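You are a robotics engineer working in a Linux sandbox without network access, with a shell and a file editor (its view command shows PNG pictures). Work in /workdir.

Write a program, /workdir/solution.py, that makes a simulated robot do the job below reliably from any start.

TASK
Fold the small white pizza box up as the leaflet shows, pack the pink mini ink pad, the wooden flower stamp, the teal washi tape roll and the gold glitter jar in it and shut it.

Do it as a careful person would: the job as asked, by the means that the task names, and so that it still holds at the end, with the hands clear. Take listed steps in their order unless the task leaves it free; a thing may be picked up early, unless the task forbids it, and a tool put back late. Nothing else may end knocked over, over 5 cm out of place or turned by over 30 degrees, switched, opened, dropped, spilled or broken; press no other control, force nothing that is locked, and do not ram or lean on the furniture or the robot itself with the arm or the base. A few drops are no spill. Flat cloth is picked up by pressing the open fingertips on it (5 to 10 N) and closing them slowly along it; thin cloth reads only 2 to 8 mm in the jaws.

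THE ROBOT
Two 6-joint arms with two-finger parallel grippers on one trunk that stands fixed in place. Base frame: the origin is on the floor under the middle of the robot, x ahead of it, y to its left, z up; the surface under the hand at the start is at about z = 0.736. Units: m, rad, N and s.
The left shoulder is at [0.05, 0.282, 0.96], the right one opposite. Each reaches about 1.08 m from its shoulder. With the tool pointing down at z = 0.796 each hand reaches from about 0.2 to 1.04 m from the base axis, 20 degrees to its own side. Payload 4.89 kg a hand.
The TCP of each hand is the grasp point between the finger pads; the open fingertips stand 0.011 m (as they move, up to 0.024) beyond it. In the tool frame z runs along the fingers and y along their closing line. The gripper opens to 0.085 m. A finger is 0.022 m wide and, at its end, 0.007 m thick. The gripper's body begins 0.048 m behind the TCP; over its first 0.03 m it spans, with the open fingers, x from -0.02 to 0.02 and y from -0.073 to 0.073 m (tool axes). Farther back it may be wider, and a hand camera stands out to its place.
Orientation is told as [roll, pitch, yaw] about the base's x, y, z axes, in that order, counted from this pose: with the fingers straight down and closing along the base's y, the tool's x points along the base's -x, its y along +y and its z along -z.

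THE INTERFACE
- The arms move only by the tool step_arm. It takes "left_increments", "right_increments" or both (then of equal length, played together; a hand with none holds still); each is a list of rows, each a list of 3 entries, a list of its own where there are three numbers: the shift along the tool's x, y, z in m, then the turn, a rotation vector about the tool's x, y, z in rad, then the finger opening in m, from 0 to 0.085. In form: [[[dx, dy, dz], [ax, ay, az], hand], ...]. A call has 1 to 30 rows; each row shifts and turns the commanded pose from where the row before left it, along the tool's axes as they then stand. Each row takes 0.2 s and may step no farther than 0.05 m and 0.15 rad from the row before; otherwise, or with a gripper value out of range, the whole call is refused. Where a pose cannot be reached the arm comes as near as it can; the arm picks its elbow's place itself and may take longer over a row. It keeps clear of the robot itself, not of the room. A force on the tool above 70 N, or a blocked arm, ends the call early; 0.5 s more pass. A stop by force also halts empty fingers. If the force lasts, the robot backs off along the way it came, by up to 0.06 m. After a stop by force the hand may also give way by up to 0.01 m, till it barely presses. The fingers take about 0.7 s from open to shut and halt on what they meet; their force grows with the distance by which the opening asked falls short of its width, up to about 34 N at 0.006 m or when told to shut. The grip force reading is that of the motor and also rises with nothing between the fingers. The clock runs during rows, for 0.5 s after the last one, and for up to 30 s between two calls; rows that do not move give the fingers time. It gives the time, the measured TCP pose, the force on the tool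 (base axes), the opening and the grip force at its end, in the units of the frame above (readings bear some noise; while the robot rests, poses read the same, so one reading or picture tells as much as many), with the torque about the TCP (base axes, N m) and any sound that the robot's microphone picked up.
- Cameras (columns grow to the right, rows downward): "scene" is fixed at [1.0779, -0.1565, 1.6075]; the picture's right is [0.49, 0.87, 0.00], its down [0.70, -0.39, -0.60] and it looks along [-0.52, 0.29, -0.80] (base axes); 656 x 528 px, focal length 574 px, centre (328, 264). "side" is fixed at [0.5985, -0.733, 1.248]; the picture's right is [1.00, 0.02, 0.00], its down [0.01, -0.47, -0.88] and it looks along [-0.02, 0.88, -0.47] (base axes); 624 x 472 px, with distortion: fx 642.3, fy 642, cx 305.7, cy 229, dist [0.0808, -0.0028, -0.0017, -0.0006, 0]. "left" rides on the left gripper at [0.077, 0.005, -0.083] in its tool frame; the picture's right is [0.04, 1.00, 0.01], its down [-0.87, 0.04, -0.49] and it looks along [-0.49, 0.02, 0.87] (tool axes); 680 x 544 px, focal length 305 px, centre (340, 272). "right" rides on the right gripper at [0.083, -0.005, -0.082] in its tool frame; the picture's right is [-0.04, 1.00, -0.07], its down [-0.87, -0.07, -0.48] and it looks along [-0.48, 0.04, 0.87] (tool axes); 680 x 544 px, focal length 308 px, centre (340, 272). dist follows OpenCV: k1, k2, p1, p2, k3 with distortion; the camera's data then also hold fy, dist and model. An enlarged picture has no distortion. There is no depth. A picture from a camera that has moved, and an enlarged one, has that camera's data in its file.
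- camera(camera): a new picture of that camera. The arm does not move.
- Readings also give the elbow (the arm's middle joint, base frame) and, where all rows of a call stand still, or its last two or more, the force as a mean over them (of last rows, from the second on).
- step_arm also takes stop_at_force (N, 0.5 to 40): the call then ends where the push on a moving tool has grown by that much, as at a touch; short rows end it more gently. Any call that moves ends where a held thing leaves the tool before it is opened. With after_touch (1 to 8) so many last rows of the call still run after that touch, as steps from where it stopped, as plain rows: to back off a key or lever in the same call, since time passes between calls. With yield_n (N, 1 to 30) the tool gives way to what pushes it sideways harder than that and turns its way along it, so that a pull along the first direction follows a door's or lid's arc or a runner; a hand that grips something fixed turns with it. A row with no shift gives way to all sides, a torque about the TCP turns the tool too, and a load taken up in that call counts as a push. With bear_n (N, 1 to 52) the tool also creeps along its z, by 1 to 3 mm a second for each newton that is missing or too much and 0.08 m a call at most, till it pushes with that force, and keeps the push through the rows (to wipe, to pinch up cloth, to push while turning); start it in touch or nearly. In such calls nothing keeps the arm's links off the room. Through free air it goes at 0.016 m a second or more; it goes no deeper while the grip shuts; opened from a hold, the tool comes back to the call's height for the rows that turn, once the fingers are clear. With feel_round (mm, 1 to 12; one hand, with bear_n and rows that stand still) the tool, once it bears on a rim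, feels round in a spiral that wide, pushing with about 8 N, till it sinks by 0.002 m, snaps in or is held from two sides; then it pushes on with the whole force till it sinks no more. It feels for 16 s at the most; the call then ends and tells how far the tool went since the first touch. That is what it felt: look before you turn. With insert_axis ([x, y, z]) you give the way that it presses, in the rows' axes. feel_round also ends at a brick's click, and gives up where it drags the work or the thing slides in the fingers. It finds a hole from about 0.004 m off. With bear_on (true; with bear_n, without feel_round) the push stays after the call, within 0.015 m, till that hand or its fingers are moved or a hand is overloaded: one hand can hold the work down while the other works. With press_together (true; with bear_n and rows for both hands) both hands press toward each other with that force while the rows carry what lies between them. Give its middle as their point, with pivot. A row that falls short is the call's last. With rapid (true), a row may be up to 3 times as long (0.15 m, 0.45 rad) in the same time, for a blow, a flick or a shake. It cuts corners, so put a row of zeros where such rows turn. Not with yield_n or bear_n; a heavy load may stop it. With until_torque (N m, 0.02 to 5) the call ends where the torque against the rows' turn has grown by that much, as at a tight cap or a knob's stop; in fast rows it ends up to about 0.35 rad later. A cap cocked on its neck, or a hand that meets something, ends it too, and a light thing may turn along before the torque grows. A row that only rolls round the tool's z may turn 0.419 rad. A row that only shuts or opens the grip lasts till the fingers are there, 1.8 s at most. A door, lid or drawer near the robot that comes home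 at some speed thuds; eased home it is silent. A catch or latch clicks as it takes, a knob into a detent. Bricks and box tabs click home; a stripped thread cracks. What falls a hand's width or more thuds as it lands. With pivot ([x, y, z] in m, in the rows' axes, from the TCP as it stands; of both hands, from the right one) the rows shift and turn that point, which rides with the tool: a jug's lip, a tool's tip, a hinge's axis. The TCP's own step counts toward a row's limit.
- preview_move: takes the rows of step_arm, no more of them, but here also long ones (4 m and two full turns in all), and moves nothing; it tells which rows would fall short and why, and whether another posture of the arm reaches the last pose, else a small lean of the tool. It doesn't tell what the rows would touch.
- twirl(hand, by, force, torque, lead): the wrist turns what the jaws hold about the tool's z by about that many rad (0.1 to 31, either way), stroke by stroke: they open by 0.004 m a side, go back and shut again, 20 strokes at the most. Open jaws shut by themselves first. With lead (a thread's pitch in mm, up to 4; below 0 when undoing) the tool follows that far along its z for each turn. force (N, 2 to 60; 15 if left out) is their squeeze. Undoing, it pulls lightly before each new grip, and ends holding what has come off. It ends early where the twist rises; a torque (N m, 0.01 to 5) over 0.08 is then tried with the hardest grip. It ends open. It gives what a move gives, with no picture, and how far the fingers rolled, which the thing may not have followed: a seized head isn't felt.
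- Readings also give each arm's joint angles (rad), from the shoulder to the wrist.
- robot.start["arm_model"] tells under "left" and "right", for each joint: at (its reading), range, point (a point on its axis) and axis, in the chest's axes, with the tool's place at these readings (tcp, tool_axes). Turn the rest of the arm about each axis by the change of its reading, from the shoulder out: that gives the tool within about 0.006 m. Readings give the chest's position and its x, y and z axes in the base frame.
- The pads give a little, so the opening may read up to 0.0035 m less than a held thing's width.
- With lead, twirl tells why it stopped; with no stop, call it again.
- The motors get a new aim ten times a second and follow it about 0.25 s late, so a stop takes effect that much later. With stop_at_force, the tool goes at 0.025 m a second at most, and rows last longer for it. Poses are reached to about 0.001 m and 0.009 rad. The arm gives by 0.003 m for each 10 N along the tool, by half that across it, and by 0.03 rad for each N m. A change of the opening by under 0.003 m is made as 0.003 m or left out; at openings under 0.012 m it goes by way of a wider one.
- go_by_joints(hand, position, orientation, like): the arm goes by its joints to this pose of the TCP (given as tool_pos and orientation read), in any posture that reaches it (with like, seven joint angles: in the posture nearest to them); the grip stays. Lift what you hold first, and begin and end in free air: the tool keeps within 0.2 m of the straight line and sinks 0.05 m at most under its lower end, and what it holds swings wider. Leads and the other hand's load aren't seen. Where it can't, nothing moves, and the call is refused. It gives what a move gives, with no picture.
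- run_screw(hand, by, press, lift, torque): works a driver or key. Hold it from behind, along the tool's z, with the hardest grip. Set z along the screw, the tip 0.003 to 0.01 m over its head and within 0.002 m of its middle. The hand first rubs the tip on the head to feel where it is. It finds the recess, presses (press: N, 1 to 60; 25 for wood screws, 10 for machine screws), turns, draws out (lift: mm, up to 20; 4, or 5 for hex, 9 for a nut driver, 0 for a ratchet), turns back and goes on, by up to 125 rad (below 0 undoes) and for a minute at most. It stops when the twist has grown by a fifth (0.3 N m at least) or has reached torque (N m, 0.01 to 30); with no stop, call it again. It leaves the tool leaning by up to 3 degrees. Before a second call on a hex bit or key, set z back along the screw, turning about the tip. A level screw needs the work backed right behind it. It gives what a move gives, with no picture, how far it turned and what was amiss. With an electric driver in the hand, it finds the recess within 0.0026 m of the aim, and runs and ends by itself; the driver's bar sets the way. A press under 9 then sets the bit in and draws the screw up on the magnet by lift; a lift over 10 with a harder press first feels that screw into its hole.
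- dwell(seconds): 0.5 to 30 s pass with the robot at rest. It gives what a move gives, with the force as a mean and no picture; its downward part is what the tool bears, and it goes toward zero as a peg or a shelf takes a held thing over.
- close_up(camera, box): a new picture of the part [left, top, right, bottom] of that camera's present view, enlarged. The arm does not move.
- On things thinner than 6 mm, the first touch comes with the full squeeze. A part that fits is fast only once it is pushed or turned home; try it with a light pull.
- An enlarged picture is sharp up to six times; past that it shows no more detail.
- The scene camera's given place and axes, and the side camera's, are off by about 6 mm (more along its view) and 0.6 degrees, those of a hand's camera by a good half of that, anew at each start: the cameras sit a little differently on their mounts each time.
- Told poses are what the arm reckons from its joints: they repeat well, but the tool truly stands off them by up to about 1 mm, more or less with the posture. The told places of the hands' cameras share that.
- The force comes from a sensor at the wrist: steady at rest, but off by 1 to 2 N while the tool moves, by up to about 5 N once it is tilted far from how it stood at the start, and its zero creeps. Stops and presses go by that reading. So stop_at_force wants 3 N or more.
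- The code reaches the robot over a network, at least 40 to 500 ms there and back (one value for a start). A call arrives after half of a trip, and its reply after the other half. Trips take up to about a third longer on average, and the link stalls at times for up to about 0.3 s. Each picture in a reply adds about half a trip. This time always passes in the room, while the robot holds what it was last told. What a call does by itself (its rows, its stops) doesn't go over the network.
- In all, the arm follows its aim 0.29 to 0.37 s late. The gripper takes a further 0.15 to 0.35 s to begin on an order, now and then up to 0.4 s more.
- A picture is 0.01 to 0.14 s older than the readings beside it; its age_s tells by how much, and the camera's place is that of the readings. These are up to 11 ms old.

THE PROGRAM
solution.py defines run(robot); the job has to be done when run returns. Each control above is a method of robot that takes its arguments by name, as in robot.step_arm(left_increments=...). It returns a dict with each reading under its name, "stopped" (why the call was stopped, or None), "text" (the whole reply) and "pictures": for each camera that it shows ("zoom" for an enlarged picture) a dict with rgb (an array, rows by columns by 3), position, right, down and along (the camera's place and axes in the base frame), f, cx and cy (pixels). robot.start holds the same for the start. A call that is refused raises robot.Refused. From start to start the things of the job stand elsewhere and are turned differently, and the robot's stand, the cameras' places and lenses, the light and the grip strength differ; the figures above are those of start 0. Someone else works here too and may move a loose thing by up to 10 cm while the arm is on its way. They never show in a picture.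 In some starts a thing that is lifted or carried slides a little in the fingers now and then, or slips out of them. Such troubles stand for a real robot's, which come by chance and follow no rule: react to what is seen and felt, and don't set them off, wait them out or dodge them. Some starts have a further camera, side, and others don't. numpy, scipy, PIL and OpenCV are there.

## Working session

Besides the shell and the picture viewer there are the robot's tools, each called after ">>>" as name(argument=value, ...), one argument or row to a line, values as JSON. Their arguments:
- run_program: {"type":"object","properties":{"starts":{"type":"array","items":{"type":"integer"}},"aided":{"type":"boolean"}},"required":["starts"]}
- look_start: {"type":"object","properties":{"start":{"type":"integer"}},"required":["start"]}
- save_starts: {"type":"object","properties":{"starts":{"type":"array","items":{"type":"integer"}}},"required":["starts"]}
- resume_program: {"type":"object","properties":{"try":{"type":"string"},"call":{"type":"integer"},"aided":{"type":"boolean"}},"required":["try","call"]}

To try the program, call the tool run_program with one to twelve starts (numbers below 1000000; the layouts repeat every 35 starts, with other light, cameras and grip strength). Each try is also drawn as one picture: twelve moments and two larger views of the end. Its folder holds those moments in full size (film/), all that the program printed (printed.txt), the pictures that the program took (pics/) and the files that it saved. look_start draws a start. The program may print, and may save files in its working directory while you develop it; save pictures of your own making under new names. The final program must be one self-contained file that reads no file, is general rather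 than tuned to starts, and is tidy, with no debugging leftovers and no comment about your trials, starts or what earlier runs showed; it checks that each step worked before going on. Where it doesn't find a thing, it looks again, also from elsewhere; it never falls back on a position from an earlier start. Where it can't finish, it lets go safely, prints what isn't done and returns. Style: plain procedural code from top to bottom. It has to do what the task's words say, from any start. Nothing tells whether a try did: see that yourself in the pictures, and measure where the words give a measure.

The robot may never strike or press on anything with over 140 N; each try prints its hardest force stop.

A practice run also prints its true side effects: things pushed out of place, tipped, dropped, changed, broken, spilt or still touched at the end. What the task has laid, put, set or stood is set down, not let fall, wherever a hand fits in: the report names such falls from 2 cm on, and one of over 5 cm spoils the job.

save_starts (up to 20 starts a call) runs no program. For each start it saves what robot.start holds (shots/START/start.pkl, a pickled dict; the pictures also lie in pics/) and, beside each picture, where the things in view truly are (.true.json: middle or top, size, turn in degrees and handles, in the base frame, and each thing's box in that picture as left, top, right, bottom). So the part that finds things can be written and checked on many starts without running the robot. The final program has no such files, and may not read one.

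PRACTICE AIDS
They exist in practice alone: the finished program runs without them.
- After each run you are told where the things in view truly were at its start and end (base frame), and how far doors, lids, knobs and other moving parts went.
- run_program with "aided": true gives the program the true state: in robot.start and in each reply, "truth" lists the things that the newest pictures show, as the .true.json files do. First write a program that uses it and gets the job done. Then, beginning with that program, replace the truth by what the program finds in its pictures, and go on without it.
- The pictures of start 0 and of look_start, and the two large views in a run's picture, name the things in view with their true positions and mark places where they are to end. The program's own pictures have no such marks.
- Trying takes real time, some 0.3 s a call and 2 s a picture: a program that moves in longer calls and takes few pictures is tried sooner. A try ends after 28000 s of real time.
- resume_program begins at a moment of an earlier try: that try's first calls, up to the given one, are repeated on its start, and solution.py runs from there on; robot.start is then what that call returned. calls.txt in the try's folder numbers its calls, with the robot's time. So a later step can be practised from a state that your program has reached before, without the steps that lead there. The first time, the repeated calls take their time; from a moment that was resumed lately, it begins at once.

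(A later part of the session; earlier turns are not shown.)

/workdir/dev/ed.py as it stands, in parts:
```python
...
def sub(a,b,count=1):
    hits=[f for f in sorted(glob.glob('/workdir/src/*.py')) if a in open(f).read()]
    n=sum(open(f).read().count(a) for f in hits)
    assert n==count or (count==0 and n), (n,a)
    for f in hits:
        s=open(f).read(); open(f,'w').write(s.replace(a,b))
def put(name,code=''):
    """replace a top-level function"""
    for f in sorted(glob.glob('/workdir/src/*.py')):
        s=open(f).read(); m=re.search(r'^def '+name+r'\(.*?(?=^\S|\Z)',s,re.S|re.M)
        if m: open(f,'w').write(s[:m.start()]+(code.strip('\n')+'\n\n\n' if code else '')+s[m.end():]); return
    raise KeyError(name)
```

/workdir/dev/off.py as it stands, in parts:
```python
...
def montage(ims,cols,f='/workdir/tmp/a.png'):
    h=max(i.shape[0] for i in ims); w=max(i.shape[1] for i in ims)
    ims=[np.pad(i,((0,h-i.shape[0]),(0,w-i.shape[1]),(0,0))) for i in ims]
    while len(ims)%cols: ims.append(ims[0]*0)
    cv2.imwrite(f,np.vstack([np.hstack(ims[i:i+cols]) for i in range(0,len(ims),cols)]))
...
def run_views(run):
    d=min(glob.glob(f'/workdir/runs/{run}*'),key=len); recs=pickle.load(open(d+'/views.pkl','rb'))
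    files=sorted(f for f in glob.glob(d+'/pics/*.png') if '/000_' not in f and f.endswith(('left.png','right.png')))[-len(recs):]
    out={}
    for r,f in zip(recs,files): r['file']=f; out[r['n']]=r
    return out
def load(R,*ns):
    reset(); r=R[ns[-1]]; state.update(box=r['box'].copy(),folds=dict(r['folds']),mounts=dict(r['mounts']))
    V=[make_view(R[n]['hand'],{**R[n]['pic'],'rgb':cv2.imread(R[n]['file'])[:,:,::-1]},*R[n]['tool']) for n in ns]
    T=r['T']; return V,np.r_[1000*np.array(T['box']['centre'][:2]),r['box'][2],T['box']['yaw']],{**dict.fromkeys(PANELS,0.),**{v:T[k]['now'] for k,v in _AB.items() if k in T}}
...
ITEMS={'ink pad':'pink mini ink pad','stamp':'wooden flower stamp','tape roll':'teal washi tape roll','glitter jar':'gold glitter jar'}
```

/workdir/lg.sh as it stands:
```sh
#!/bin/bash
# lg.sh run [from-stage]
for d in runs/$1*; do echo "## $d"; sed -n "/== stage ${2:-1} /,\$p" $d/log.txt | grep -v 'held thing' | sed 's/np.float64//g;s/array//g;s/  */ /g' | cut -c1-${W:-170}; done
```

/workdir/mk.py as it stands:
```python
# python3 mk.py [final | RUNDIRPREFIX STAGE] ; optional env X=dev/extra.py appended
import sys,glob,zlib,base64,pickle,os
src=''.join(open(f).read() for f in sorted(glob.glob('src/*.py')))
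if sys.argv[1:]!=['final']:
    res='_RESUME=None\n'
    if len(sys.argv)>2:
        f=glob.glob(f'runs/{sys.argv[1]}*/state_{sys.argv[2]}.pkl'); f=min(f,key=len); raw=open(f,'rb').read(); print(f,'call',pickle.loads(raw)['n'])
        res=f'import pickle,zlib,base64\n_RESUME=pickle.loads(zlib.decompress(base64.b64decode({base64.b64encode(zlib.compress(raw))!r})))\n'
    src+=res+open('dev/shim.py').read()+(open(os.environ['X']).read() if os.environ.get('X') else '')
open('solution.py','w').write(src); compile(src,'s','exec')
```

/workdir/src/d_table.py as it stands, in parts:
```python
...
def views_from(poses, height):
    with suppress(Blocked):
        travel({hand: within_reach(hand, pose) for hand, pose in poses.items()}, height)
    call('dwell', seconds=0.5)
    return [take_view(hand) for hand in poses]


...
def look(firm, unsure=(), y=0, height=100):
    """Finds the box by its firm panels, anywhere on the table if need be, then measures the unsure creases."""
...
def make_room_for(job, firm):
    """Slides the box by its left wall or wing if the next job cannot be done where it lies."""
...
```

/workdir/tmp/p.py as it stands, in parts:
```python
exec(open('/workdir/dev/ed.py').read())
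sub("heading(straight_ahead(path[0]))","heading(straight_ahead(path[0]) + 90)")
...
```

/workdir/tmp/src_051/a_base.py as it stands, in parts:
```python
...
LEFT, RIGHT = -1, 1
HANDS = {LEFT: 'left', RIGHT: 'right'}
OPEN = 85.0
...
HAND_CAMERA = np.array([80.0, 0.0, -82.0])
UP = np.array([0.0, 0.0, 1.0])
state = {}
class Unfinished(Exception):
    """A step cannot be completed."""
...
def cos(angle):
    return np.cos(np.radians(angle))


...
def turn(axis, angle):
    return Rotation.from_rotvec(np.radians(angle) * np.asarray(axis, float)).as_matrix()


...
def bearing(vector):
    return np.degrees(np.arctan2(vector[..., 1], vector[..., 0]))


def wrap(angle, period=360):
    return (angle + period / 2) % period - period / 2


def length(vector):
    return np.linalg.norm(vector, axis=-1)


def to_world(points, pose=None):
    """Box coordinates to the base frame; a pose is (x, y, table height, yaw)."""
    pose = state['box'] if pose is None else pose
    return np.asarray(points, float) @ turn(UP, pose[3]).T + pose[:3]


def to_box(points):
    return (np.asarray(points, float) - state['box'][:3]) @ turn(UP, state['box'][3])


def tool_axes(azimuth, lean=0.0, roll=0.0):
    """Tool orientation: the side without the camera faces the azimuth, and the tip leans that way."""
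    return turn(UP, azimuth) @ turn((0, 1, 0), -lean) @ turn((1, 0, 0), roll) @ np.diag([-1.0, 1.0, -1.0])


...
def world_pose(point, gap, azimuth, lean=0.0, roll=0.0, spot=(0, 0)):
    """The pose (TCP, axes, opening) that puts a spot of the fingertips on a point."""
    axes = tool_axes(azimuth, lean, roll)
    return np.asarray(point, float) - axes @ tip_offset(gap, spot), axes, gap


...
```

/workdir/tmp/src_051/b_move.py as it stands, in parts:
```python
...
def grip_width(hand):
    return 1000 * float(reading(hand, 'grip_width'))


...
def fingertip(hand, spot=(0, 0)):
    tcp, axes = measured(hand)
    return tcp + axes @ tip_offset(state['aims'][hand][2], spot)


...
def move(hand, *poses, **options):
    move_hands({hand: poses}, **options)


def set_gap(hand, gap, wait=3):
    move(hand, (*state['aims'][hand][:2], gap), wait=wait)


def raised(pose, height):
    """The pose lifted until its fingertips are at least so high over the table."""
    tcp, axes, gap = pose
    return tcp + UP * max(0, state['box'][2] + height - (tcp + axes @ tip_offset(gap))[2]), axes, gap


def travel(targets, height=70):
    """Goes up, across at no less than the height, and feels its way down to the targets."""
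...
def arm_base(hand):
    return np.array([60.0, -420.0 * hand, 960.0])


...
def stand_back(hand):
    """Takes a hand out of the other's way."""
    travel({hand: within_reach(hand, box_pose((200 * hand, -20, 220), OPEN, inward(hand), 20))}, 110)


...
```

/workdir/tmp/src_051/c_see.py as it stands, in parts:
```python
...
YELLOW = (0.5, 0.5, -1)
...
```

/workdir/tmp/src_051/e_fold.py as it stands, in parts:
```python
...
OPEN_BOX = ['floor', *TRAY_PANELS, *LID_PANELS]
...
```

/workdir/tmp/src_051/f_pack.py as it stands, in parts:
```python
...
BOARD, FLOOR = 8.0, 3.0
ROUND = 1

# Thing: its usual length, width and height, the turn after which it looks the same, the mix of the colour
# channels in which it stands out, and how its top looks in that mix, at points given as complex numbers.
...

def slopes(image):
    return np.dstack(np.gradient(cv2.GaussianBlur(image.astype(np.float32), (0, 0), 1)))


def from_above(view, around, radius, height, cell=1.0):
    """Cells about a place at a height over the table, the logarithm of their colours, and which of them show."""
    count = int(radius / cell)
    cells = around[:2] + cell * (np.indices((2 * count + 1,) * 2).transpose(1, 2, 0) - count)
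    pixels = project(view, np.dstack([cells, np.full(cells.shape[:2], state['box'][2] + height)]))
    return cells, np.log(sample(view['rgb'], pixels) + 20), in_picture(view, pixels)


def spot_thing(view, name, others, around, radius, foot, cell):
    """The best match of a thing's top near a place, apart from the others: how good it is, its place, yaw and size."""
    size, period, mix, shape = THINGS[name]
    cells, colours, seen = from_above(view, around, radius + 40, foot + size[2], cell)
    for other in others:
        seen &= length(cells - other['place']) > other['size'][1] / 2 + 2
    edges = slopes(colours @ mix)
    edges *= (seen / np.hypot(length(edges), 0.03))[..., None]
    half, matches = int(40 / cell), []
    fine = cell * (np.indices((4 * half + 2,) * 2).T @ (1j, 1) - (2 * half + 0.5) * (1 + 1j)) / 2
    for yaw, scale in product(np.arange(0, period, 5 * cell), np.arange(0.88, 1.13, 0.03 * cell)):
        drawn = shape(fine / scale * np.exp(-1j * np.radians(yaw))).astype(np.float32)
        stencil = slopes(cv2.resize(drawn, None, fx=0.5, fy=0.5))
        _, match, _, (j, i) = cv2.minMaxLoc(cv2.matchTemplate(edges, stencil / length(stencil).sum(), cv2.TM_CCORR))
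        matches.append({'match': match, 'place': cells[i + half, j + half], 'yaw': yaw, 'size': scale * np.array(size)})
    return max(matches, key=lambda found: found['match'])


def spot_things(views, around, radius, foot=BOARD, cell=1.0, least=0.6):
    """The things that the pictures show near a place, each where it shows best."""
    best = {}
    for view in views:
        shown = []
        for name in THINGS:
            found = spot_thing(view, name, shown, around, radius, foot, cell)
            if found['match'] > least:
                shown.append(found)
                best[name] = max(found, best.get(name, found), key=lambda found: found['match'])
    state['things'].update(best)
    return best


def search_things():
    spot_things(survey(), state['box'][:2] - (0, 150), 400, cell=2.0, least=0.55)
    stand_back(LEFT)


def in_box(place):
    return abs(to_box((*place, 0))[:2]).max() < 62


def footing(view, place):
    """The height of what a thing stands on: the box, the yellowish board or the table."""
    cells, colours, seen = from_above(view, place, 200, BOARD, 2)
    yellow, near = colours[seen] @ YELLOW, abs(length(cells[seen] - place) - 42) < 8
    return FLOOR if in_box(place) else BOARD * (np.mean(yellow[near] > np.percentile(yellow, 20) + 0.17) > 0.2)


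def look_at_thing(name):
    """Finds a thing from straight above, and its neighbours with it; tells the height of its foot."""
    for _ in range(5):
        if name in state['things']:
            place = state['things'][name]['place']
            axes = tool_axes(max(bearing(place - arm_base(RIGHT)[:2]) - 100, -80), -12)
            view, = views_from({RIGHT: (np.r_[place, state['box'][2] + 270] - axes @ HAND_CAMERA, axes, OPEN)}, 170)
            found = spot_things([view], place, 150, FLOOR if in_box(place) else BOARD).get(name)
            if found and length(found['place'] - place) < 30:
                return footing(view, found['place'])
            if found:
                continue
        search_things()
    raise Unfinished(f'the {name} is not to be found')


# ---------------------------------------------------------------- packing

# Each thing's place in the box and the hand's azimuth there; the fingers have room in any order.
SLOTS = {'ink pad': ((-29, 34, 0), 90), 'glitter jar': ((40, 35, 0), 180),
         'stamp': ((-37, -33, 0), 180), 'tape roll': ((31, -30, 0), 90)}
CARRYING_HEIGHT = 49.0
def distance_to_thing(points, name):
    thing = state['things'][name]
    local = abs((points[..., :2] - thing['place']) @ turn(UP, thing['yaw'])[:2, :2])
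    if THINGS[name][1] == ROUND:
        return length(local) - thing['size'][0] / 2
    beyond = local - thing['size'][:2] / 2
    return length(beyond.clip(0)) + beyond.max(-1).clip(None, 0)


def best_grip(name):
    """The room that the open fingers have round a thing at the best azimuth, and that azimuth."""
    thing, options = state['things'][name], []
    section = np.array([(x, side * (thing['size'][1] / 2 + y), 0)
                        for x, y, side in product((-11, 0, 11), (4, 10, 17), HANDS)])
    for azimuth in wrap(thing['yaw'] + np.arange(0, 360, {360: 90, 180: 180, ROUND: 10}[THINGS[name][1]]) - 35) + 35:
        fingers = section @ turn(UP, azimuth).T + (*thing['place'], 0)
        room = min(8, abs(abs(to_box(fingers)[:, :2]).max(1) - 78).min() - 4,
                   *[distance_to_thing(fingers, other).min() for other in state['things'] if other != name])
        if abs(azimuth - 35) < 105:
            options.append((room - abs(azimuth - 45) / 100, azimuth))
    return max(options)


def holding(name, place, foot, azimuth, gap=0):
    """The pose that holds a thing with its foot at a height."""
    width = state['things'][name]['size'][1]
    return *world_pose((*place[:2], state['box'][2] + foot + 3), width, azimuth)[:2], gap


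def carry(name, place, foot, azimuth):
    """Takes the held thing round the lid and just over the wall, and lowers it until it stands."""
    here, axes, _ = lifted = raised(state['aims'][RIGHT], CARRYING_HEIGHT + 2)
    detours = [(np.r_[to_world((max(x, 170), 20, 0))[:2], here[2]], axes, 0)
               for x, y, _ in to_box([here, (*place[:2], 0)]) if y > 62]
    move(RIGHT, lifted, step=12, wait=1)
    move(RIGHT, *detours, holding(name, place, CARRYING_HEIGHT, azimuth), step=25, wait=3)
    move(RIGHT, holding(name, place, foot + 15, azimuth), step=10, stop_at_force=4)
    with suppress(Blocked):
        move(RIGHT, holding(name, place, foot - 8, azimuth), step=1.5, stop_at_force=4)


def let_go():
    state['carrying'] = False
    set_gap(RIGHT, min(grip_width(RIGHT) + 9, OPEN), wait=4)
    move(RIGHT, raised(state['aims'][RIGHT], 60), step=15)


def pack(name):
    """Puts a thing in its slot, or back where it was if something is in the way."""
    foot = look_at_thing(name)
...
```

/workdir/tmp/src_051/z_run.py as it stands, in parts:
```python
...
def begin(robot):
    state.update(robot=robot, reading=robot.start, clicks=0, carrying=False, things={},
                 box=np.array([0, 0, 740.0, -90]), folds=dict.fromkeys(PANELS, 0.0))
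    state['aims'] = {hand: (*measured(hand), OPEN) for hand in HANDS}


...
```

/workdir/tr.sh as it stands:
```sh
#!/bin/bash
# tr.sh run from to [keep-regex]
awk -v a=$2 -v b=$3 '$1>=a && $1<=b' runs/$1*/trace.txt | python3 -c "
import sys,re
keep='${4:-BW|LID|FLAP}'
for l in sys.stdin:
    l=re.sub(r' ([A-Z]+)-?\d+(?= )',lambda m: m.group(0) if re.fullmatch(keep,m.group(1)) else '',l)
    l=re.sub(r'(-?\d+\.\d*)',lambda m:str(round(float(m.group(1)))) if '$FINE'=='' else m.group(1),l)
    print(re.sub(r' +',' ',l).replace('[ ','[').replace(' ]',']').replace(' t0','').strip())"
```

View /workdir/tmp/a.png

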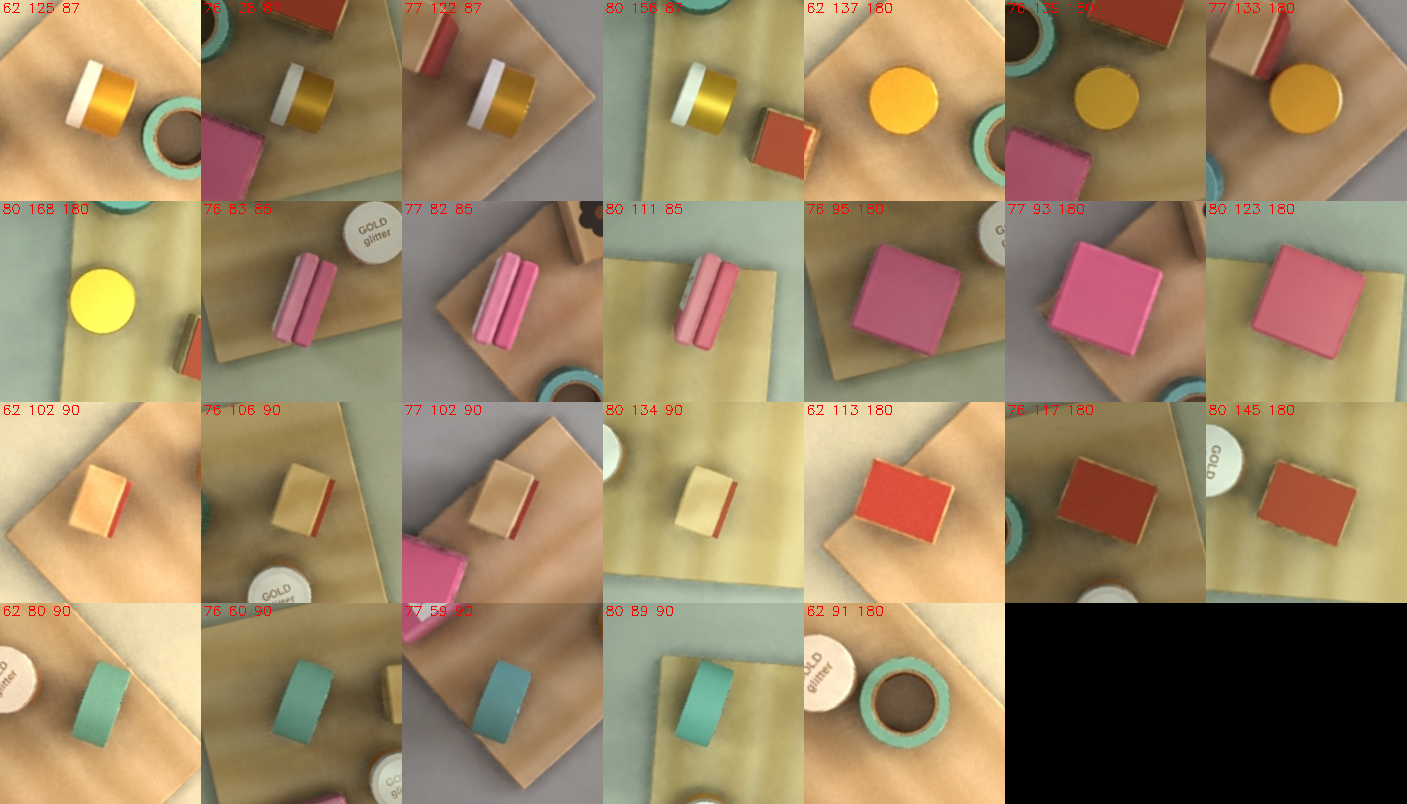

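```bash
cd /workdir && cp -r src tmp/src_054 && cat dev/ed.py && cat dev/shim.py && grep -n "YELLOW" src/c_see.py && cat src/g_shut.py
```

```text
import re,glob
def sub(a,b,count=1):
    hits=[f for f in sorted(glob.glob('/workdir/src/*.py')) if a in open(f).read()]
    n=sum(open(f).read().count(a) for f in hits)
    assert n==count or (count==0 and n), (n,a)
    for f in hits:
        s=open(f).read(); open(f,'w').write(s.replace(a,b))
def put(name,code=''):
    """replace a top-level function"""
    for f in sorted(glob.glob('/workdir/src/*.py')):
        s=open(f).read(); m=re.search(r'^def '+name+r'\(.*?(?=^\S|\Z)',s,re.S|re.M)
        if m: open(f,'w').write(s[:m.start()]+(code.strip('\n')+'\n\n\n' if code else '')+s[m.end():]); return
    raise KeyError(name)
# ---- dev shim
import pickle as _pk, time as _tm
np.set_printoptions(precision=1, suppress=True, linewidth=200)
_D = {'n': 0, 'T': {}, 'views': [], 'fresh': set(), 'k': 0}
_AB = {'left side':('side',-1),'right side':('side',1),'left back ear':('back ear',-1),'right back ear':('back ear',1),'left front ear':('front ear',-1),'right front ear':('front ear',1),'back wall':'back','front wall':'front','wall top':'top','inner wall':'inner','lid':'lid','lid flap':'flap','left lid wing':('wing',-1),'right lid wing':('wing',1)}
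_SH = dict(zip(_AB.values(),'LS RS LBE RBE LFE RFE BW FW WT IW LID FLAP LW RW'.split()),floor='FLOOR')
def log(*a): print(f"[{_D['n']} {state['reading']['time']:.0f}s]", *a, file=open('log.txt', 'a'))
def _tr(): return ' '.join(f"{_SH[v]}{_D['T'][n]['now']:.0f}" for n, v in _AB.items() if n in _D['fresh'] and abs(_D['T'][n]['now']) > 2)
def _err():
    b = _D['T'].get('box'); return '' if not b else f"true {to_box(1000*np.array(b['centre']))-(0,81.6-81.6*cos(b['tilt']),81.6*sin(b['tilt']))} y{b['yaw']:.0f} t{b['tilt']}"
_call0 = call
def call(control, **kw):
    _D['n'] += 1; r = _call0(control, **kw)
    if control != 'camera' or _D.get('last') != 'camera': _D['fresh'] = set()
    _D['last'] = control
    for t in r.get('truth') or []:
        n = t['name'].replace('small white pizza ', '').replace('box ', ''); _D['T'][n] = t; _D['fresh'].add(n)
    ex = [l for l in r['text'].split('\n') if l and not l.startswith(('time', 'left', 'right', 'chest', 'stops so'))]
    if ex and control != 'camera' and not (state['carrying'] and 'as much as was asked' in str(ex)): log('>>', str(ex)[:105])
    if control in ('step_arm', 'dwell'):
        print(_D['n'], *[f"{HANDS[h][0]}{to_box(fingertip(h))} F{reading(h,'ft_force')@turn(UP,state['box'][3])} g{1000*reading(h,'grip_width'):.1f}" for h in HANDS if f'{HANDS[h]}_increments' in kw], *[f"o{length(reading(h,'ft_force')):.0f}" for h in HANDS if f'{HANDS[h]}_increments' not in kw and length(reading(h,'ft_force'))>5], _tr(), _err(), file=open('trace.txt', 'a'))
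    return r
_mv0 = make_view
def make_view(hand, picture, tcp, axes, gap):
    v = _mv0(hand, picture, tcp, axes, gap)
    _D['views'].append(dict(n=_D['n'], hand=hand, tool=(tcp, axes, gap), pic={k: x for k, x in picture.items() if k != 'rgb'}, T={k: _D['T'][k] for k in _D['T']}, box=state['box'].copy(), folds=dict(state['folds']), mounts=dict(state['mounts'])))
    _pk.dump(_D['views'], open('views.pkl', 'wb')); return v
_look0 = look
def look(firm, unsure=(), *a, **k):
    b = state['box'].copy(); v = _look0(firm, unsure, *a, **k)
    log('look d', (state['box'] - b)[[0, 1, 3]], f"q{rim_match(v, state['box'], state['folds'], firm):.2f}", *[f"{_SH[n]}={state['folds'][n]:.0f}" for n in unsure], '|', _tr(), _err()); return v
def _wrap(name):
    f = globals()[name]
    def g(*a, **k):
        if name in _STAGES and not _D.get('in'):
            _D['k'] += 1
            if _RESUME and _D['k'] < _RESUME['k']: return
            _pk.dump(dict(k=_D['k'], n=_D['n'], state={x: (y.astype(np.float16) if x == 'room' else y) for x, y in state.items() if x not in ('robot', 'reading')}), open(f"state_{_D['k']}.pkl", 'wb'))
            log('== stage', _D['k'], name, str(a)[:24], state['box'])
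        _D['in'] = _D.get('in', 0) + 1
        try: r = f(*a, **k)
        finally: _D['in'] -= 1
        if name not in _STAGES: log(name, str(r)[:150] if name != 'search_box' else (r[0], r[2]))
        return r
    globals()[name] = g
_STAGES = 'find_blank turn_blank make_room_for fold_panel fold_ears fold_front fold_back_wall crease_lid_panel tip_back pack_things shut_box'.split()
for _n in _STAGES + ['best_pose', 'search_box', 'lid_height', 'footing']:
    if _n in globals(): _wrap(_n)
_begin0 = begin
def begin(robot):
    if 'left_tool_pos' not in robot.start: robot.start.update(robot.dwell(seconds=0.5)); _D['n'] += 1
    _begin0(robot)
    if _RESUME:
        state.update(_RESUME['state']); _D['n'] += _RESUME['n']
        if 'room' in state: state['room'] = state['room'].astype(float)

_IT={'ink pad':'pink mini ink pad','stamp':'wooden flower stamp','tape roll':'teal washi tape roll','glitter jar':'gold glitter jar'}
_spot0 = spot_things
def spot_things(*a, **k):
    r = _spot0(*a, **k)
    log('spot', a[2], *[f"{n[0]}{100*f['match']:.0f}/{length(f['place'] - 1000 * np.array(_D['T'][_IT[n]]['centre'][:2])) if _IT[n] in _D['T'] else 0:.0f}" for n, f in r.items()])
    return r
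_pack0 = pack
def pack(name): log('pack', name, name in state['things'] and np.array(best_grip(name))); _pack0(name)
75:YELLOW = (0.5, 0.5, -1)
# ---------------------------------------------------------------- shutting the lid

SHUT_HEIGHT = 44.0


def on_lid(angle, along, off):
    """The y and z of a point so far along the lid and off its outer face; the back wall goes up first."""
    back = min(angle, 90)
    return np.array([81.6 + 39.1 * cos(back) + along * cos(angle) + off * sin(angle),
                     1.5 + 39.1 * sin(back) + along * sin(angle) - off * cos(angle)])


def lid_finger(y, z, roll=-10, gap=80):
    """The left hand is open, and its rear finger leads the lid."""
    return box_pose((-14, y, z), gap, inward(LEFT), 15, roll, (0, gap / 2))


def steady_finger(x, y, z, gap=0):
    return box_pose((x, y, z), gap, inward(RIGHT), 35)


def swing_lid():
    """The right hand holds the box by its front wall until the lid is well over."""
    back, lid = state['folds']['back'], state['folds']['lid']
    start = np.degrees(np.arccos((39.1 * cos(back) + 153 * cos(back + lid) + 14) / 192.1))
    rising = [lid_finger(*on_lid(angle, 153, 2) - (0, 22), np.interp(angle, [35, 60], [-4, -10]))
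              for angle in np.linspace(start, 90, 12)]
    travel({RIGHT: steady_finger(45, -78.2, 24, 24), LEFT: rising[0]}, 172 + lid / 2)
    set_gap(RIGHT, 0)
    move(LEFT, *rising, *[lid_finger(*on_lid(angle, 131, 1.5)) for angle in range(95, 136, 5)], step=20, wait=1)
    set_gap(RIGHT, 22)
    move(RIGHT, steady_finger(70, -78, 58, 22), steady_finger(170, -90, 90, 22), step=15)
    move(LEFT, *[lid_finger(*on_lid(angle, 131, 1.5)) for angle in range(140, 163, 5)], step=20, wait=1)


def tuck_flap():
    """With the right hand behind the back wall, the left one's front finger bends the flap in as the lid goes down."""
    def tuck(y, ajar, roll, gap):
        return lid_finger(y, 45.5 + (81.6 - y) * np.tan(np.radians(ajar)), roll, gap)

    move(RIGHT, steady_finger(170, 130, 70), steady_finger(20, 125, 60), steady_finger(-5, 115, 28))
    move(RIGHT, steady_finger(-5, 94, 28), step=6, wait=1)
    for stage in ((-36, 15, 17, 80), (-36, 15, 17, 60), (-8, 15, 17, 60), (-8, 11, 14, 60), (-8, 7, 9, 60),
                  (-8, 4, 5, 64), (-10, 2, 2, 72), (-15, -2, -4, 75)):
        move(LEFT, tuck(*stage), step=3, wait=2)
    move(LEFT, raised(state['aims'][LEFT], 85), step=6)
    move(RIGHT, steady_finger(20, 125, 40), steady_finger(150, 130, 70), step=15)


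def press_lid():
    above, home = (box_pose((0, -45, z), 60, 90) for z in (75, 38))
    stand_back(RIGHT)
    travel({LEFT: above}, 120)
    move(LEFT, home, step=3, stop_at_force=12)


def distance_from_edge():
    return on_table(to_world(mirrored((78, -84)))).min()


def push_from_edge():
    """Pushes the shut box by its front wall until it stands well on the table."""
    def fingers(y):
        return box_pose((0, y, 14), 70, 90, spot=(-11, 0))

    stand_back(RIGHT)
    travel({LEFT: fingers(-120)}, 120)
    state['box'][:3] = to_world((0, 35 - distance_from_edge(), 0))
    move(LEFT, fingers(-83), fingers(-100), step=5, stop_at_force=8)


def lid_height(views):
    """The height at which the two hands' pictures agree on the lid's print; zero if they do nowhere."""
    heights, agreement = np.arange(36, 60, 0.5), []
    for height in heights:
        prints = [from_above(view, state['box'], 45, height)[1] @ (1, 0, -1) for view in views]
        agreement.append(np.corrcoef(prints[0].ravel(), prints[1].ravel())[0, 1])
    return heights[np.argmax(agreement)] * (max(agreement) > 0.7)


def shut_box():
    height = 0
    for _ in range(6):
        with suppress(Blocked):
            if not height:
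                swing_lid()
                tuck_flap()
            elif height > SHUT_HEIGHT:
                press_lid()
            else:
                push_from_edge()
        height = lid_height(views_of_box(height=190))
        if 0 < height <= SHUT_HEIGHT and distance_from_edge() > 20:
            return
        if not height:
            state['folds'].update(back=51, lid=51)
            look(OPEN_BOX, height=200)
    raise Unfinished('the lid does not stay shut')
```

```bash
cd /workdir && cat > tmp/e1.py <<'E'
exec(open('/workdir/dev/ed.py').read())
f='/workdir/src/f_pack.py'; s=open(f).read()
a=s.index('# Thing: its usual'); b=s.index('def slopes')
s=s[:a].rstrip('\n')+'''
TEAL, PINK, RUBBER = (-1, 1, 0), (1, -1.5, 0.5), (1, -1, 0)


def block(points, long, wide):
    return 1.0 * (abs(points.real) < long / 2) * (abs(points.imag) < wide / 2)


# The ways that each thing can lie, the upright one first: its usual length, width and height, the turn after
# which it looks the same, the mix of the colour channels in which it stands out, and how it looks from above in
# that mix, at points given as complex numbers.
THINGS = {
    'tape roll': [
        ((44.5, 44.5, 20), ROUND, TEAL, lambda p: (abs(p) > 16) & (abs(p) < 22.2)),
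        ((20, 44.5, 44.5), 180, TEAL, lambda p: block(p, 19, 41))],
    'ink pad': [
        ((50, 50, 21), 360, PINK, lambda p: block(p, 50, 50) - block(p - 6.5j, 42, 29)),
        ((50, 50, 21), 90, PINK, lambda p: block(p, 50, 50)),
        ((21, 50, 50), 180, PINK, lambda p: block(p, 21, 49))],
    'stamp': [
        ((46, 34, 25), 180, (1, 0, 0), lambda p: 0.3 * block(p, 46, 34) - (abs(p) < 11.6 - np.cos(6 * np.angle(p)))),
        ((46, 34, 25), 180, RUBBER, lambda p: block(p, 43, 31)),
        ((25, 34, 46), 360, (0, 1, 0), lambda p: block(p + 1.5, 22, 34) - block(p - 11, 3, 31)),
        ((25, 46, 34), 360, (0, 1, 0), lambda p: block(p + 1.5, 22, 46) - block(p - 11, 3, 43))],
    'glitter jar': [
        ((36.5, 36.5, 28), ROUND, (0.5, 0, 0.5), lambda p: abs(p) < 18.2),
        ((36.5, 36.5, 28), ROUND, YELLOW, lambda p: abs(p) < 16.7),
        ((28, 36.5, 36.5), 360, YELLOW, lambda p: block(p - 4, 20, 32) - 0.3 * block(p + 10, 8, 35))],
}


'''+s[b:]
open(f,'w').write(s)
sub('''def spot_thing(view, name, others, around, radius, foot, cell):
    """The best match of a thing's top near a place, apart from the others: how good it is, its place, yaw and size."""
    size, period, mix, shape = THINGS[name]''','''def spot_face(view, face, others, around, radius, foot, cell):
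    """The best match of a face near a place, apart from other things: how good it is, its place, yaw and size."""
    size, period, mix, shape = face''')
sub("> other['size'][1] / 2 + 2","> other['size'][:2].min() / 2 + 2")
sub("    return max(matches, key=lambda found: found['match'])","    return {**best_match(matches), 'round': period == ROUND}")
sub("def spot_face(","def best_match(matches):\n    return max(matches, key=lambda found: found['match'])\n\n\ndef spot_face(")
sub('''        for name in THINGS:
            found = spot_thing(view, name, shown, around, radius, foot, cell)
''','''        for name, faces in THINGS.items():
            found = best_match(spot_face(view, face, shown, around, radius, foot, cell)
                               for face in (faces if name in state['lost'] else faces[:1]))
''')
sub("max(found, best.get(name, found), key=lambda found: found['match'])","best_match([found, best.get(name, found)])")
sub("THINGS[name][1] == ROUND:\n        return length","thing['round']:\n        return length")
sub("carrying=False, things={},","carrying=False, things={}, lost=set(),")
E
python3 tmp/e1.py && cat > tmp/v2.py <<'E'
exec(open('/workdir/dev/off.py').read())
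L={'054_start62':[('tape roll',80),('stamp',102),('stamp',113),('glitter jar',125),('glitter jar',137)],
'054_start76':[('tape roll',60),('ink pad',83),('ink pad',95),('stamp',106),('stamp',117),('glitter jar',128),('glitter jar',139)],
'054_start77':[('tape roll',59),('ink pad',82),('ink pad',93),('stamp',102),('stamp',111),('glitter jar',122),('glitter jar',133)],
'054_start80':[('tape roll',89),('ink pad',111),('ink pad',123),('stamp',134),('stamp',145),('glitter jar',156),('glitter jar',168),('stamp',89),('ink pad',89),('glitter jar',89)]}
out=[]
for s,l in L.items():
    R=run_views(s)
    for name,n in l:
        V,b,_=load(R,n); t=R[n]['T'][ITEMS[name]]; c=1000*np.array(t['centre'][:2]); t0=time.time()
        r=[spot_face(V[0],f,[],c,150,8,1.) for f in THINGS[name]]; B=best_match(r)
        out.append(f"{name:12} {t['tilt']:3.0f} {s[-2:]} {n:3} "+' '.join(f"{100*f['match']:.0f}/{length(f['place']-c):<3.0f}" for f in r)+f" {B['size']} {1000*np.array(t['size'])} y{B['yaw']} {time.time()-t0:.0f}s")
print('\n'.join(sorted(out)))
E
python3 tmp/v2.py
```

```text
glitter jar    0 80  89 94/0   41/35  61/84  [35.41 35.41 27.16] [36. 36. 27.] y0.0 4s
glitter jar   87 62 125 56/105 88/48  94/1   [27.16 35.41 35.41] [37. 37. 28.] y70.0 4s
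glitter jar   87 76 128 66/73  91/74  92/1   [24.64 32.12 32.12] [35. 35. 27.] y70.0 5s
glitter jar   87 77 122 41/171 51/10  90/0   [26.32 34.31 34.31] [39. 39. 26.] y70.0 5s
glitter jar   87 80 156 42/36  91/70  93/2   [26.32 34.31 34.31] [36. 36. 27.] y70.0 5s
glitter jar  180 62 137 57/109 97/1   55/8   [37.6  37.6  28.84] [37. 37. 28.] y0.0 4s
glitter jar  180 76 139 71/57  95/1   55/52  [34.31 34.31 26.32] [35. 35. 27.] y0.0 5s
glitter jar  180 77 133 39/188 95/1   54/69  [38.69 38.69 29.68] [39. 39. 26.] y0.0 5s
glitter jar  180 80 168 57/1   95/1   58/9   [36.5 36.5 28. ] [36. 36. 27.] y0.0 5s
ink pad        0 80  89 74/0   68/1   67/17  [48.5  48.5  20.37] [48. 48. 20.] y85.0 8s
ink pad       85 76  83 32/8   46/12  92/2   [19.11 45.5  45.5 ] [48. 48. 20.] y70.0 8s
ink pad       85 77  82 33/20  47/18  92/2   [19.74 47.   47.  ] [49. 49. 20.] y70.0 8s
ink pad       85 80 111 33/14  45/16  85/1   [20.37 48.5  48.5 ] [48. 48. 20.] y70.0 8s
ink pad      180 76  95 60/1   95/1   58/13  [45.5  45.5  19.11] [48. 48. 20.] y70.0 8s
ink pad      180 77  93 56/1   95/1   60/12  [45.5  45.5  19.11] [49. 49. 20.] y70.0 8s
ink pad      180 80 123 60/1   93/1   61/11  [45.5  45.5  19.11] [48. 48. 20.] y70.0 8s
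stamp          0 80  89 82/1   58/103 73/122 69/121 [43.24 31.96 23.5 ] [45. 33. 24.] y20.0 14s
stamp         90 62 102 37/115 61/115 88/0   64/110 [22.75 30.94 41.86] [44. 33. 24.] y70.0 13s
stamp         90 76 106 41/76  48/101 88/1   66/5   [23.5  31.96 43.24] [46. 34. 25.] y70.0 14s
stamp         90 77 102 40/108 66/61  84/1   62/32  [25.75 35.02 47.38] [48. 36. 26.] y65.0 14s
stamp         90 77 111 36/84  53/79  82/1   62/60  [25. 34. 46.] [48. 36. 26.] y65.0 14s
stamp         90 80 134 34/102 67/108 87/1   61/5   [22.75 30.94 41.86] [45. 33. 24.] y70.0 14s
stamp        180 62 113 37/111 96/1   73/118 65/119 [43.24 31.96 23.5 ] [44. 33. 24.] y70.0 13s
stamp        180 76 117 43/65  95/1   51/47  53/51  [44.62 32.98 24.25] [46. 34. 25.] y70.0 14s
stamp        180 80 145 36/28  94/1   56/34  54/38  [44.62 32.98 24.25] [45. 33. 24.] y70.0 14s
tape roll     90 62  80 40/59  92/0   [20.  44.5 44.5] [45. 45. 19.] y70.0 2s
tape roll     90 76  60 25/81  89/1   [20.  44.5 44.5] [45. 45. 21.] y70.0 2s
tape roll     90 77  59 42/95  90/1   [19.4  43.17 43.17] [44. 44. 20.] y70.0 2s
tape roll     90 80  89 40/76  91/1   [20.  44.5 44.5] [46. 46. 19.] y70.0 2s
```

```bash
cd /workdir && cat > tmp/v3.py <<'E'
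exec(open('/workdir/dev/off.py').read())
cv2.setNumThreads(1)
for s in sys.argv[1:]:
    R=run_views(s); ns=sorted(R)[-6:]
    V,b,_=load(R,*ns); T=R[ns[-1]]['T']
    for name in THINGS:
        t=T[ITEMS[name]]; c=1000*np.array(t['centre'][:2]); o=[]
        oth=[{'place':1000*np.array(T[ITEMS[k]]['centre'][:2]),'size':1000*np.array(T[ITEMS[k]]['size'])} for k in list(THINGS)[:list(THINGS).index(name)]]
        for f in THINGS[name]:
            r=[spot_face(v,f,oth,state['box'][:2]-(0,150),400,8,2.) for v in V]
            o.append(f"{100*max([x['match'] for x in r if length(x['place']-c)<20]+[0]):.0f}|{100*max([x['match'] for x in r if length(x['place']-c)>=20]+[0]):.0f}")
        print(s,name,t['tilt'],*o,flush=True)
E
(timeout 560 python3 tmp/v3.py 054_start62 054_start76 052_start48 > tmp/o1 &  timeout 560 python3 tmp/v3.py 054_start77 054_start80 > tmp/o2; wait); cat tmp/o1 tmp/o2
```

```text
054_start62 tape roll 180 87|21 0|74
054_start62 ink pad 0 86|38 77|36 79|59
054_start62 stamp 180 0|56 95|45 0|70 0|73
054_start62 glitter jar 180 0|67 91|89 71|71
054_start76 tape roll 180 88|24 50|38
054_start76 ink pad 180 55|24 95|33 0|66
054_start76 stamp 180 0|44 94|41 0|69 0|69
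054_start76 glitter jar 180 0|64 94|52 70|54
052_start48 tape roll 0 85|18 0|68
052_start48 ink pad 0 87|24 78|27 86|81
052_start48 stamp 180 0|57 95|45 0|69 0|69
052_start48 glitter jar 0 90|67 0|86 0|72
054_start77 tape roll 180 89|26 48|32
054_start77 ink pad 180 53|13 96|20 65|22
054_start77 stamp 90 0|45 0|45 72|68 63|67
054_start77 glitter jar 180 0|67 95|52 68|53
054_start80 tape roll 180 88|18 0|73
054_start80 ink pad 180 54|33 94|57 64|65
054_start80 stamp 180 0|52 93|58 0|66 0|68
054_start80 glitter jar 180 0|73 94|59 70|77
```

```bash
cd /workdir && cat > tmp/v4.py <<'E'
exec(open('/workdir/dev/off.py').read())
ims=[]
for s,name,k in (('054_start62','glitter jar',1),('052_start48','glitter jar',1),('052_start48','ink pad',2),('054_start62','tape roll',1),('054_start80','glitter jar',2)):
    R=run_views(s); ns=sorted(R)[-6:]
    V,b,_=load(R,*ns); T=R[ns[-1]]['T']
    t=T[ITEMS[name]]; c=1000*np.array(t['centre'][:2])
    oth=[{'place':1000*np.array(T[ITEMS[k]]['centre'][:2]),'size':1000*np.array(T[ITEMS[k]]['size'])} for k in list(THINGS)[:list(THINGS).index(name)]]
    r=[{**spot_face(v,THINGS[name][k],oth,state['box'][:2]-(0,150),400,8,2.),'v':v} for v in V]
    x=best_match([x for x in r if length(x['place']-c)>=20])
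    cells,col,seen=from_above(x['v'],x['place'],70,30,0.5)
    ims.append(np.ascontiguousarray((np.exp(col)-20).clip(0,255).astype(np.uint8)[:,:,::-1]))
montage(ims,5)
E
python3 tmp/v4.py
```

```text
(no output)
```

View /workdir/tmp/a.png

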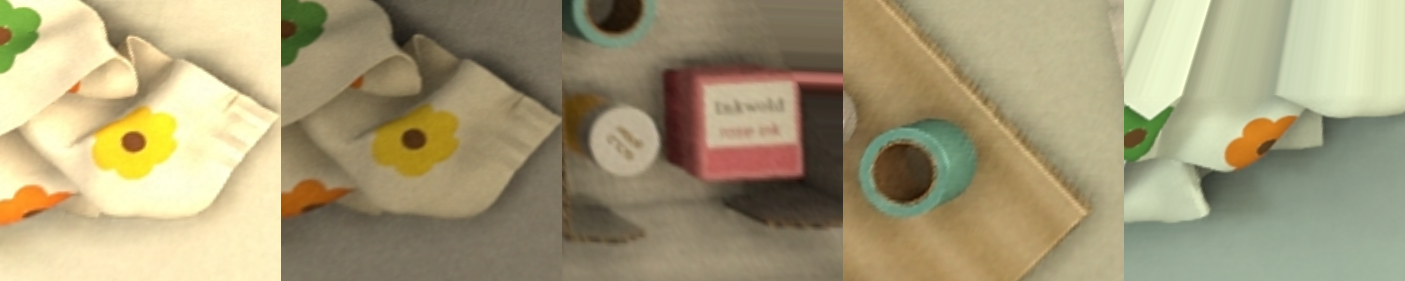

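```bash
cd /workdir && cat > tmp/e2.py <<'E'
exec(open('/workdir/dev/ed.py').read())
put('spot_things','''
def spot_thing(view, name, *where):
    """A lost thing may have tumbled; its other faces are plainer, so they have to match better."""
    upright, *tumbled = THINGS[name]
    others = [spot_face(view, face, *where) for face in tumbled if name in state['lost']]
    return best_match([spot_face(view, upright, *where), *[{**found, 'match': found['match'] ** 2} for found in others]])


def spot_things(views, around, radius, foot=BOARD, cell=1.0, least=0.6):
    """The things that the pictures show near a place, each where it shows best."""
    best = {}
    for view in views:
        shown = []
        for name in THINGS:
            found = spot_thing(view, name, shown, around, radius, foot, cell)
            if found['match'] > least:
                shown.append(found)
                best[name] = best_match([found, best.get(name, found)])
    state['things'].update(best)
    return best
''')
put('look_at_thing','''
def look_at_thing(name):
    """Finds a thing from straight above, and its neighbours with it; tells the height of its foot."""
    for _ in range(6):
        if name in state['things']:
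            place = state['things'][name]['place']
            axes = tool_axes(across_arm(place), -12)
            view, = views_from({RIGHT: (np.r_[place, state['box'][2] + 270] - axes @ HAND_CAMERA, axes, OPEN)}, 170)
            found = spot_things([view], place, 150, FLOOR if in_box(place) else BOARD).get(name)
            if found and length(found['place'] - place) < 30:
                return footing(view, found['place'])
            if found:
                continue
        if name in state['lost']:
            search_things()
        state['lost'].add(name)
    raise Unfinished(f'the {name} is not to be found')
''')
sub('def look_at_thing(','''def across_arm(place):
    """An azimuth at which the right hand can lean over a place without stretching its arm."""
    return max(bearing(place - arm_base(RIGHT)[:2]) - 100, -80)


def look_at_thing(''')
f='/workdir/src/f_pack.py'; s=open(f).read()
s=s[:s.index('def best_grip')]+'''def best_grip(name):
    """The room that the open fingers have round a thing at the best azimuth, that azimuth and the width there."""
    thing, options = state['things'][name], []
    for angle in range(0, 360, 10 if thing['round'] else 90):
        azimuth, width = wrap(thing['yaw'] + angle - 35) + 35, thing['size'][int(angle % 180 == 0)]
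        section = np.array([(x, side * (width / 2 + y), 0) for x, y, side in product((-11, 0, 11), (4, 10, 17), HANDS)])
        fingers = section @ turn(UP, azimuth).T + (*thing['place'], 0)
        room = min(8 * (width == thing['size'][1]), abs(abs(to_box(fingers)[:, :2]).max(1) - 78).min() - 4,
                   *[distance_to_thing(fingers, other).min() for other in state['things'] if other != name])
        if abs(azimuth - 35) < 105:
            options.append((room - abs(azimuth - 45) / 100, azimuth, width))
    return max(options)


def grip_height(name):
    return max(3, state['things'][name]['size'][2] - 28)


def carry(name, place, foot, azimuth, lean=0):
    """Takes the held thing round the lid and just over the wall, and lowers it until it stands."""
    def holding(height):
        point = (*place[:2], state['box'][2] + height + grip_height(name))
        return *world_pose(point, grip_width(RIGHT), azimuth, lean)[:2], 0

    here, axes, _ = lifted = raised(state['aims'][RIGHT], CARRYING_HEIGHT + grip_height(name) - 1)
    detours = [(np.r_[to_world((max(x, 170), 20, 0))[:2], here[2]], axes, 0)
               for x, y, _ in to_box([here, (*place[:2], 0)]) if y > 62]
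    move(RIGHT, lifted, step=12, wait=1)
    move(RIGHT, *detours, holding(CARRYING_HEIGHT), step=25, wait=3)
    move(RIGHT, holding(foot + 15), step=10, stop_at_force=4)
    with suppress(Blocked):
        move(RIGHT, holding(foot - 8), step=1.5, stop_at_force=4)


def set_aside(name, lean=0):
    """Takes the held thing to the most roomy of the places where the things first stood."""
    def room(place):
        return min([distance_to_thing(place, other) for other in state['things'] if other != name], default=0)

    spare = max(state['first places'], key=room, default=state['things'][name]['place'])
    carry(name, spare, BOARD, across_arm(spare), lean)


def let_go():
    state['carrying'] = False
    set_gap(RIGHT, min(grip_width(RIGHT) + 9, OPEN), wait=4)
    move(RIGHT, raised(state['aims'][RIGHT], 60), step=15)


def pack(name):
    """Puts a thing in its slot, or aside if it is held crosswise or something is in the way.

    A thing that stands too high for the box is set down aslant, so that it comes to lie flat.
    """
    foot = look_at_thing(name)
    thing, (room, azimuth, width) = state['things'][name], best_grip(name)
    point = (*thing['place'], state['box'][2] + foot + grip_height(name))
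    grip = *world_pose(point, width, azimuth)[:2], width + np.clip(8 + room, 6, 14)
    travel({RIGHT: raised(grip, 170)}, 170)
    travel({RIGHT: grip}, 52 + grip_height(name))
    set_gap(RIGHT, 0, wait=5)
    state['carrying'] = abs(grip_width(RIGHT) - width) < 7
    if state['carrying']:
        try:
            if width != thing['size'][1]:
                set_aside(name)
            elif thing['size'][2] > 31.5 or thing['size'][0] < width:
                set_aside(name, -48)
            else:
                carry(name, to_world(SLOTS[name][0]), FLOOR, state['box'][3] + SLOTS[name][1])
        except Blocked:
            if grip_width(RIGHT) > width - 7:
                with suppress(Blocked):
                    set_aside(name)
        thing['place'] = fingertip(RIGHT)[:2]
    let_go()


def pack_things():
    """Each thing gets two tries in a row; the one that is easiest to grip comes first."""
    def rank(name):
        return -(tried.count(name) // 2), tried.count(name), best_grip(name)[0] if name in state['things'] else -99

    search_things()
    state['first places'], tried = [thing['place'] for thing in state['things'].values()], []
    for attempt in range(18):
        inside = spot_things(look(OPEN_BOX, height=170), state['box'], 62, FLOOR, least=0.55)
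        missing = [name for name in THINGS if name not in inside or on_edge(inside[name])
                   or length(inside[name]['place'] - to_world(SLOTS[name][0])[:2]) > 8 + 10 * max(attempt - 12, 0)]
        if not missing:
            return
        make_room_for('packing', OPEN_BOX)
        tried.append(max(missing, key=rank))
        with suppress(Blocked):
            stand_back(LEFT)
            pack(tried[-1])
    raise Unfinished('not in the box: ' + ', '.join(missing))


'''
s=s.replace("elif thing['size'][2] > 31.5 or thing['size'][0] < width:","elif on_edge(thing):").replace("def grip_height(",'''def on_edge(thing):
    return thing['size'][2] > thing['size'][0]


def grip_height(''')
open(f,'w').write(s)
E
python3 tmp/e2.py; ./lg.sh 052_start48 16 | tail -25; grep -n "held" runs/052_start48/log.txt | tail -3; ./tr.sh 052_start48 454 461
```

```text
[428 1237s] spot 62 t73/2 g88/1
[428 1237s] best_pose [628.8 112.4 731. -86. ]
[429 1248s] pack ink pad [ 7.5 90. ]
[433 1257s] spot 150 i86/1 s80/0
[433 1257s] footing 8.0
[447 1304s] look d [-0.1 0.1 0. ] q0.82 | LS89 RS88 LBE84 RBE84 LFE90 RFE90 WT80 IW99 LW90 RW94 true [0.5 0.2 2. ] y-86 t0
[447 1304s] spot 62 t75/3 i77/1 g90/1
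[447 1304s] best_pose [628.7 112.5 731. -86. ]
[448 1314s] pack stamp [ 7.5 -10. ]
[452 1324s] spot 150 s81/0
[452 1324s] footing 8.0
[465 1360s] look d [ 0.2 0.2 -0.1] q0.81 | LS89 RS88 LBE84 RBE84 LFE90 RFE90 WT80 IW99 LW90 RW94 true [0.7 0.1 2. ] y-86 t0
[465 1360s] spot 62 t75/2 i77/1 g90/1
[465 1360s] best_pose [628.9 112.7 731. -86. ]
[467 1371s] pack stamp [ 7.5 -10. ]
[471 1381s] spot 150
[483 1407s] spot 400 g90/3 t83/5 i87/1 s57/117
[488 1439s] spot 150 t87/2 i82/4 g91/3
[500 1464s] spot 400 g91/3 t83/5 i88/1 s59/117
[505 1496s] spot 150 t87/2 i82/4 g91/2
[518 1523s] spot 400 g91/3 t82/3 i88/1 s58/117
[523 1556s] spot 150 t87/2 i82/4 g91/3
[536 1583s] spot 400 g91/3 t82/5 i88/1 s56/117
[541 1616s] spot 150 t87/2 i81/4 g91/3
[553 1641s] spot 400 g90/3 t85/5 i87/1 s58/117
46:[303 872s] >> ['stopped in row 3 (right hand): the held thing left the tool; the commanded pose is now the measured one
65:[383 1100s] >> ['stopped in row 11 (right hand): the held thing left the tool; the commanded pose is now the measured on
91:[458 1350s] >> ['stopped in row 14 (right hand): the held thing left the tool; the commanded pose is now the measured on
454 r[288 97 55] F[1 -1 0] g47 BW42 true [0 0 2] y-86
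455 r[288 98 12] F[0 -1 0] g47 BW42 true [0 0 2] y-86
456 r[288 98 12] F[1 -1 0] g35 BW42 true [0 0 2] y-86
457 r[288 97 51] F[1 0 -2] g35 BW42 true [0 0 2] y-86
458 r[86 -12 51] F[1 -1 -1] g0 BW42 true [0 0 2] y-86
459 r[86 -12 51] F[1 -1 -1] g10 BW42 true [0 0 2] y-86
460 r[86 -12 60] F[1 -1 -1] g10 BW42 true [0 0 2] y-86
461 l[-89 0 185] F[-1 -1 0] g85 r[84 0 174] F[-2 -2 -3] g85 true [0 0 2] y-86
```

```bash
cd /workdir && python3 mk.py 052_start48 16
```

```text
runs/052_start48/state_16.pkl call 354
```

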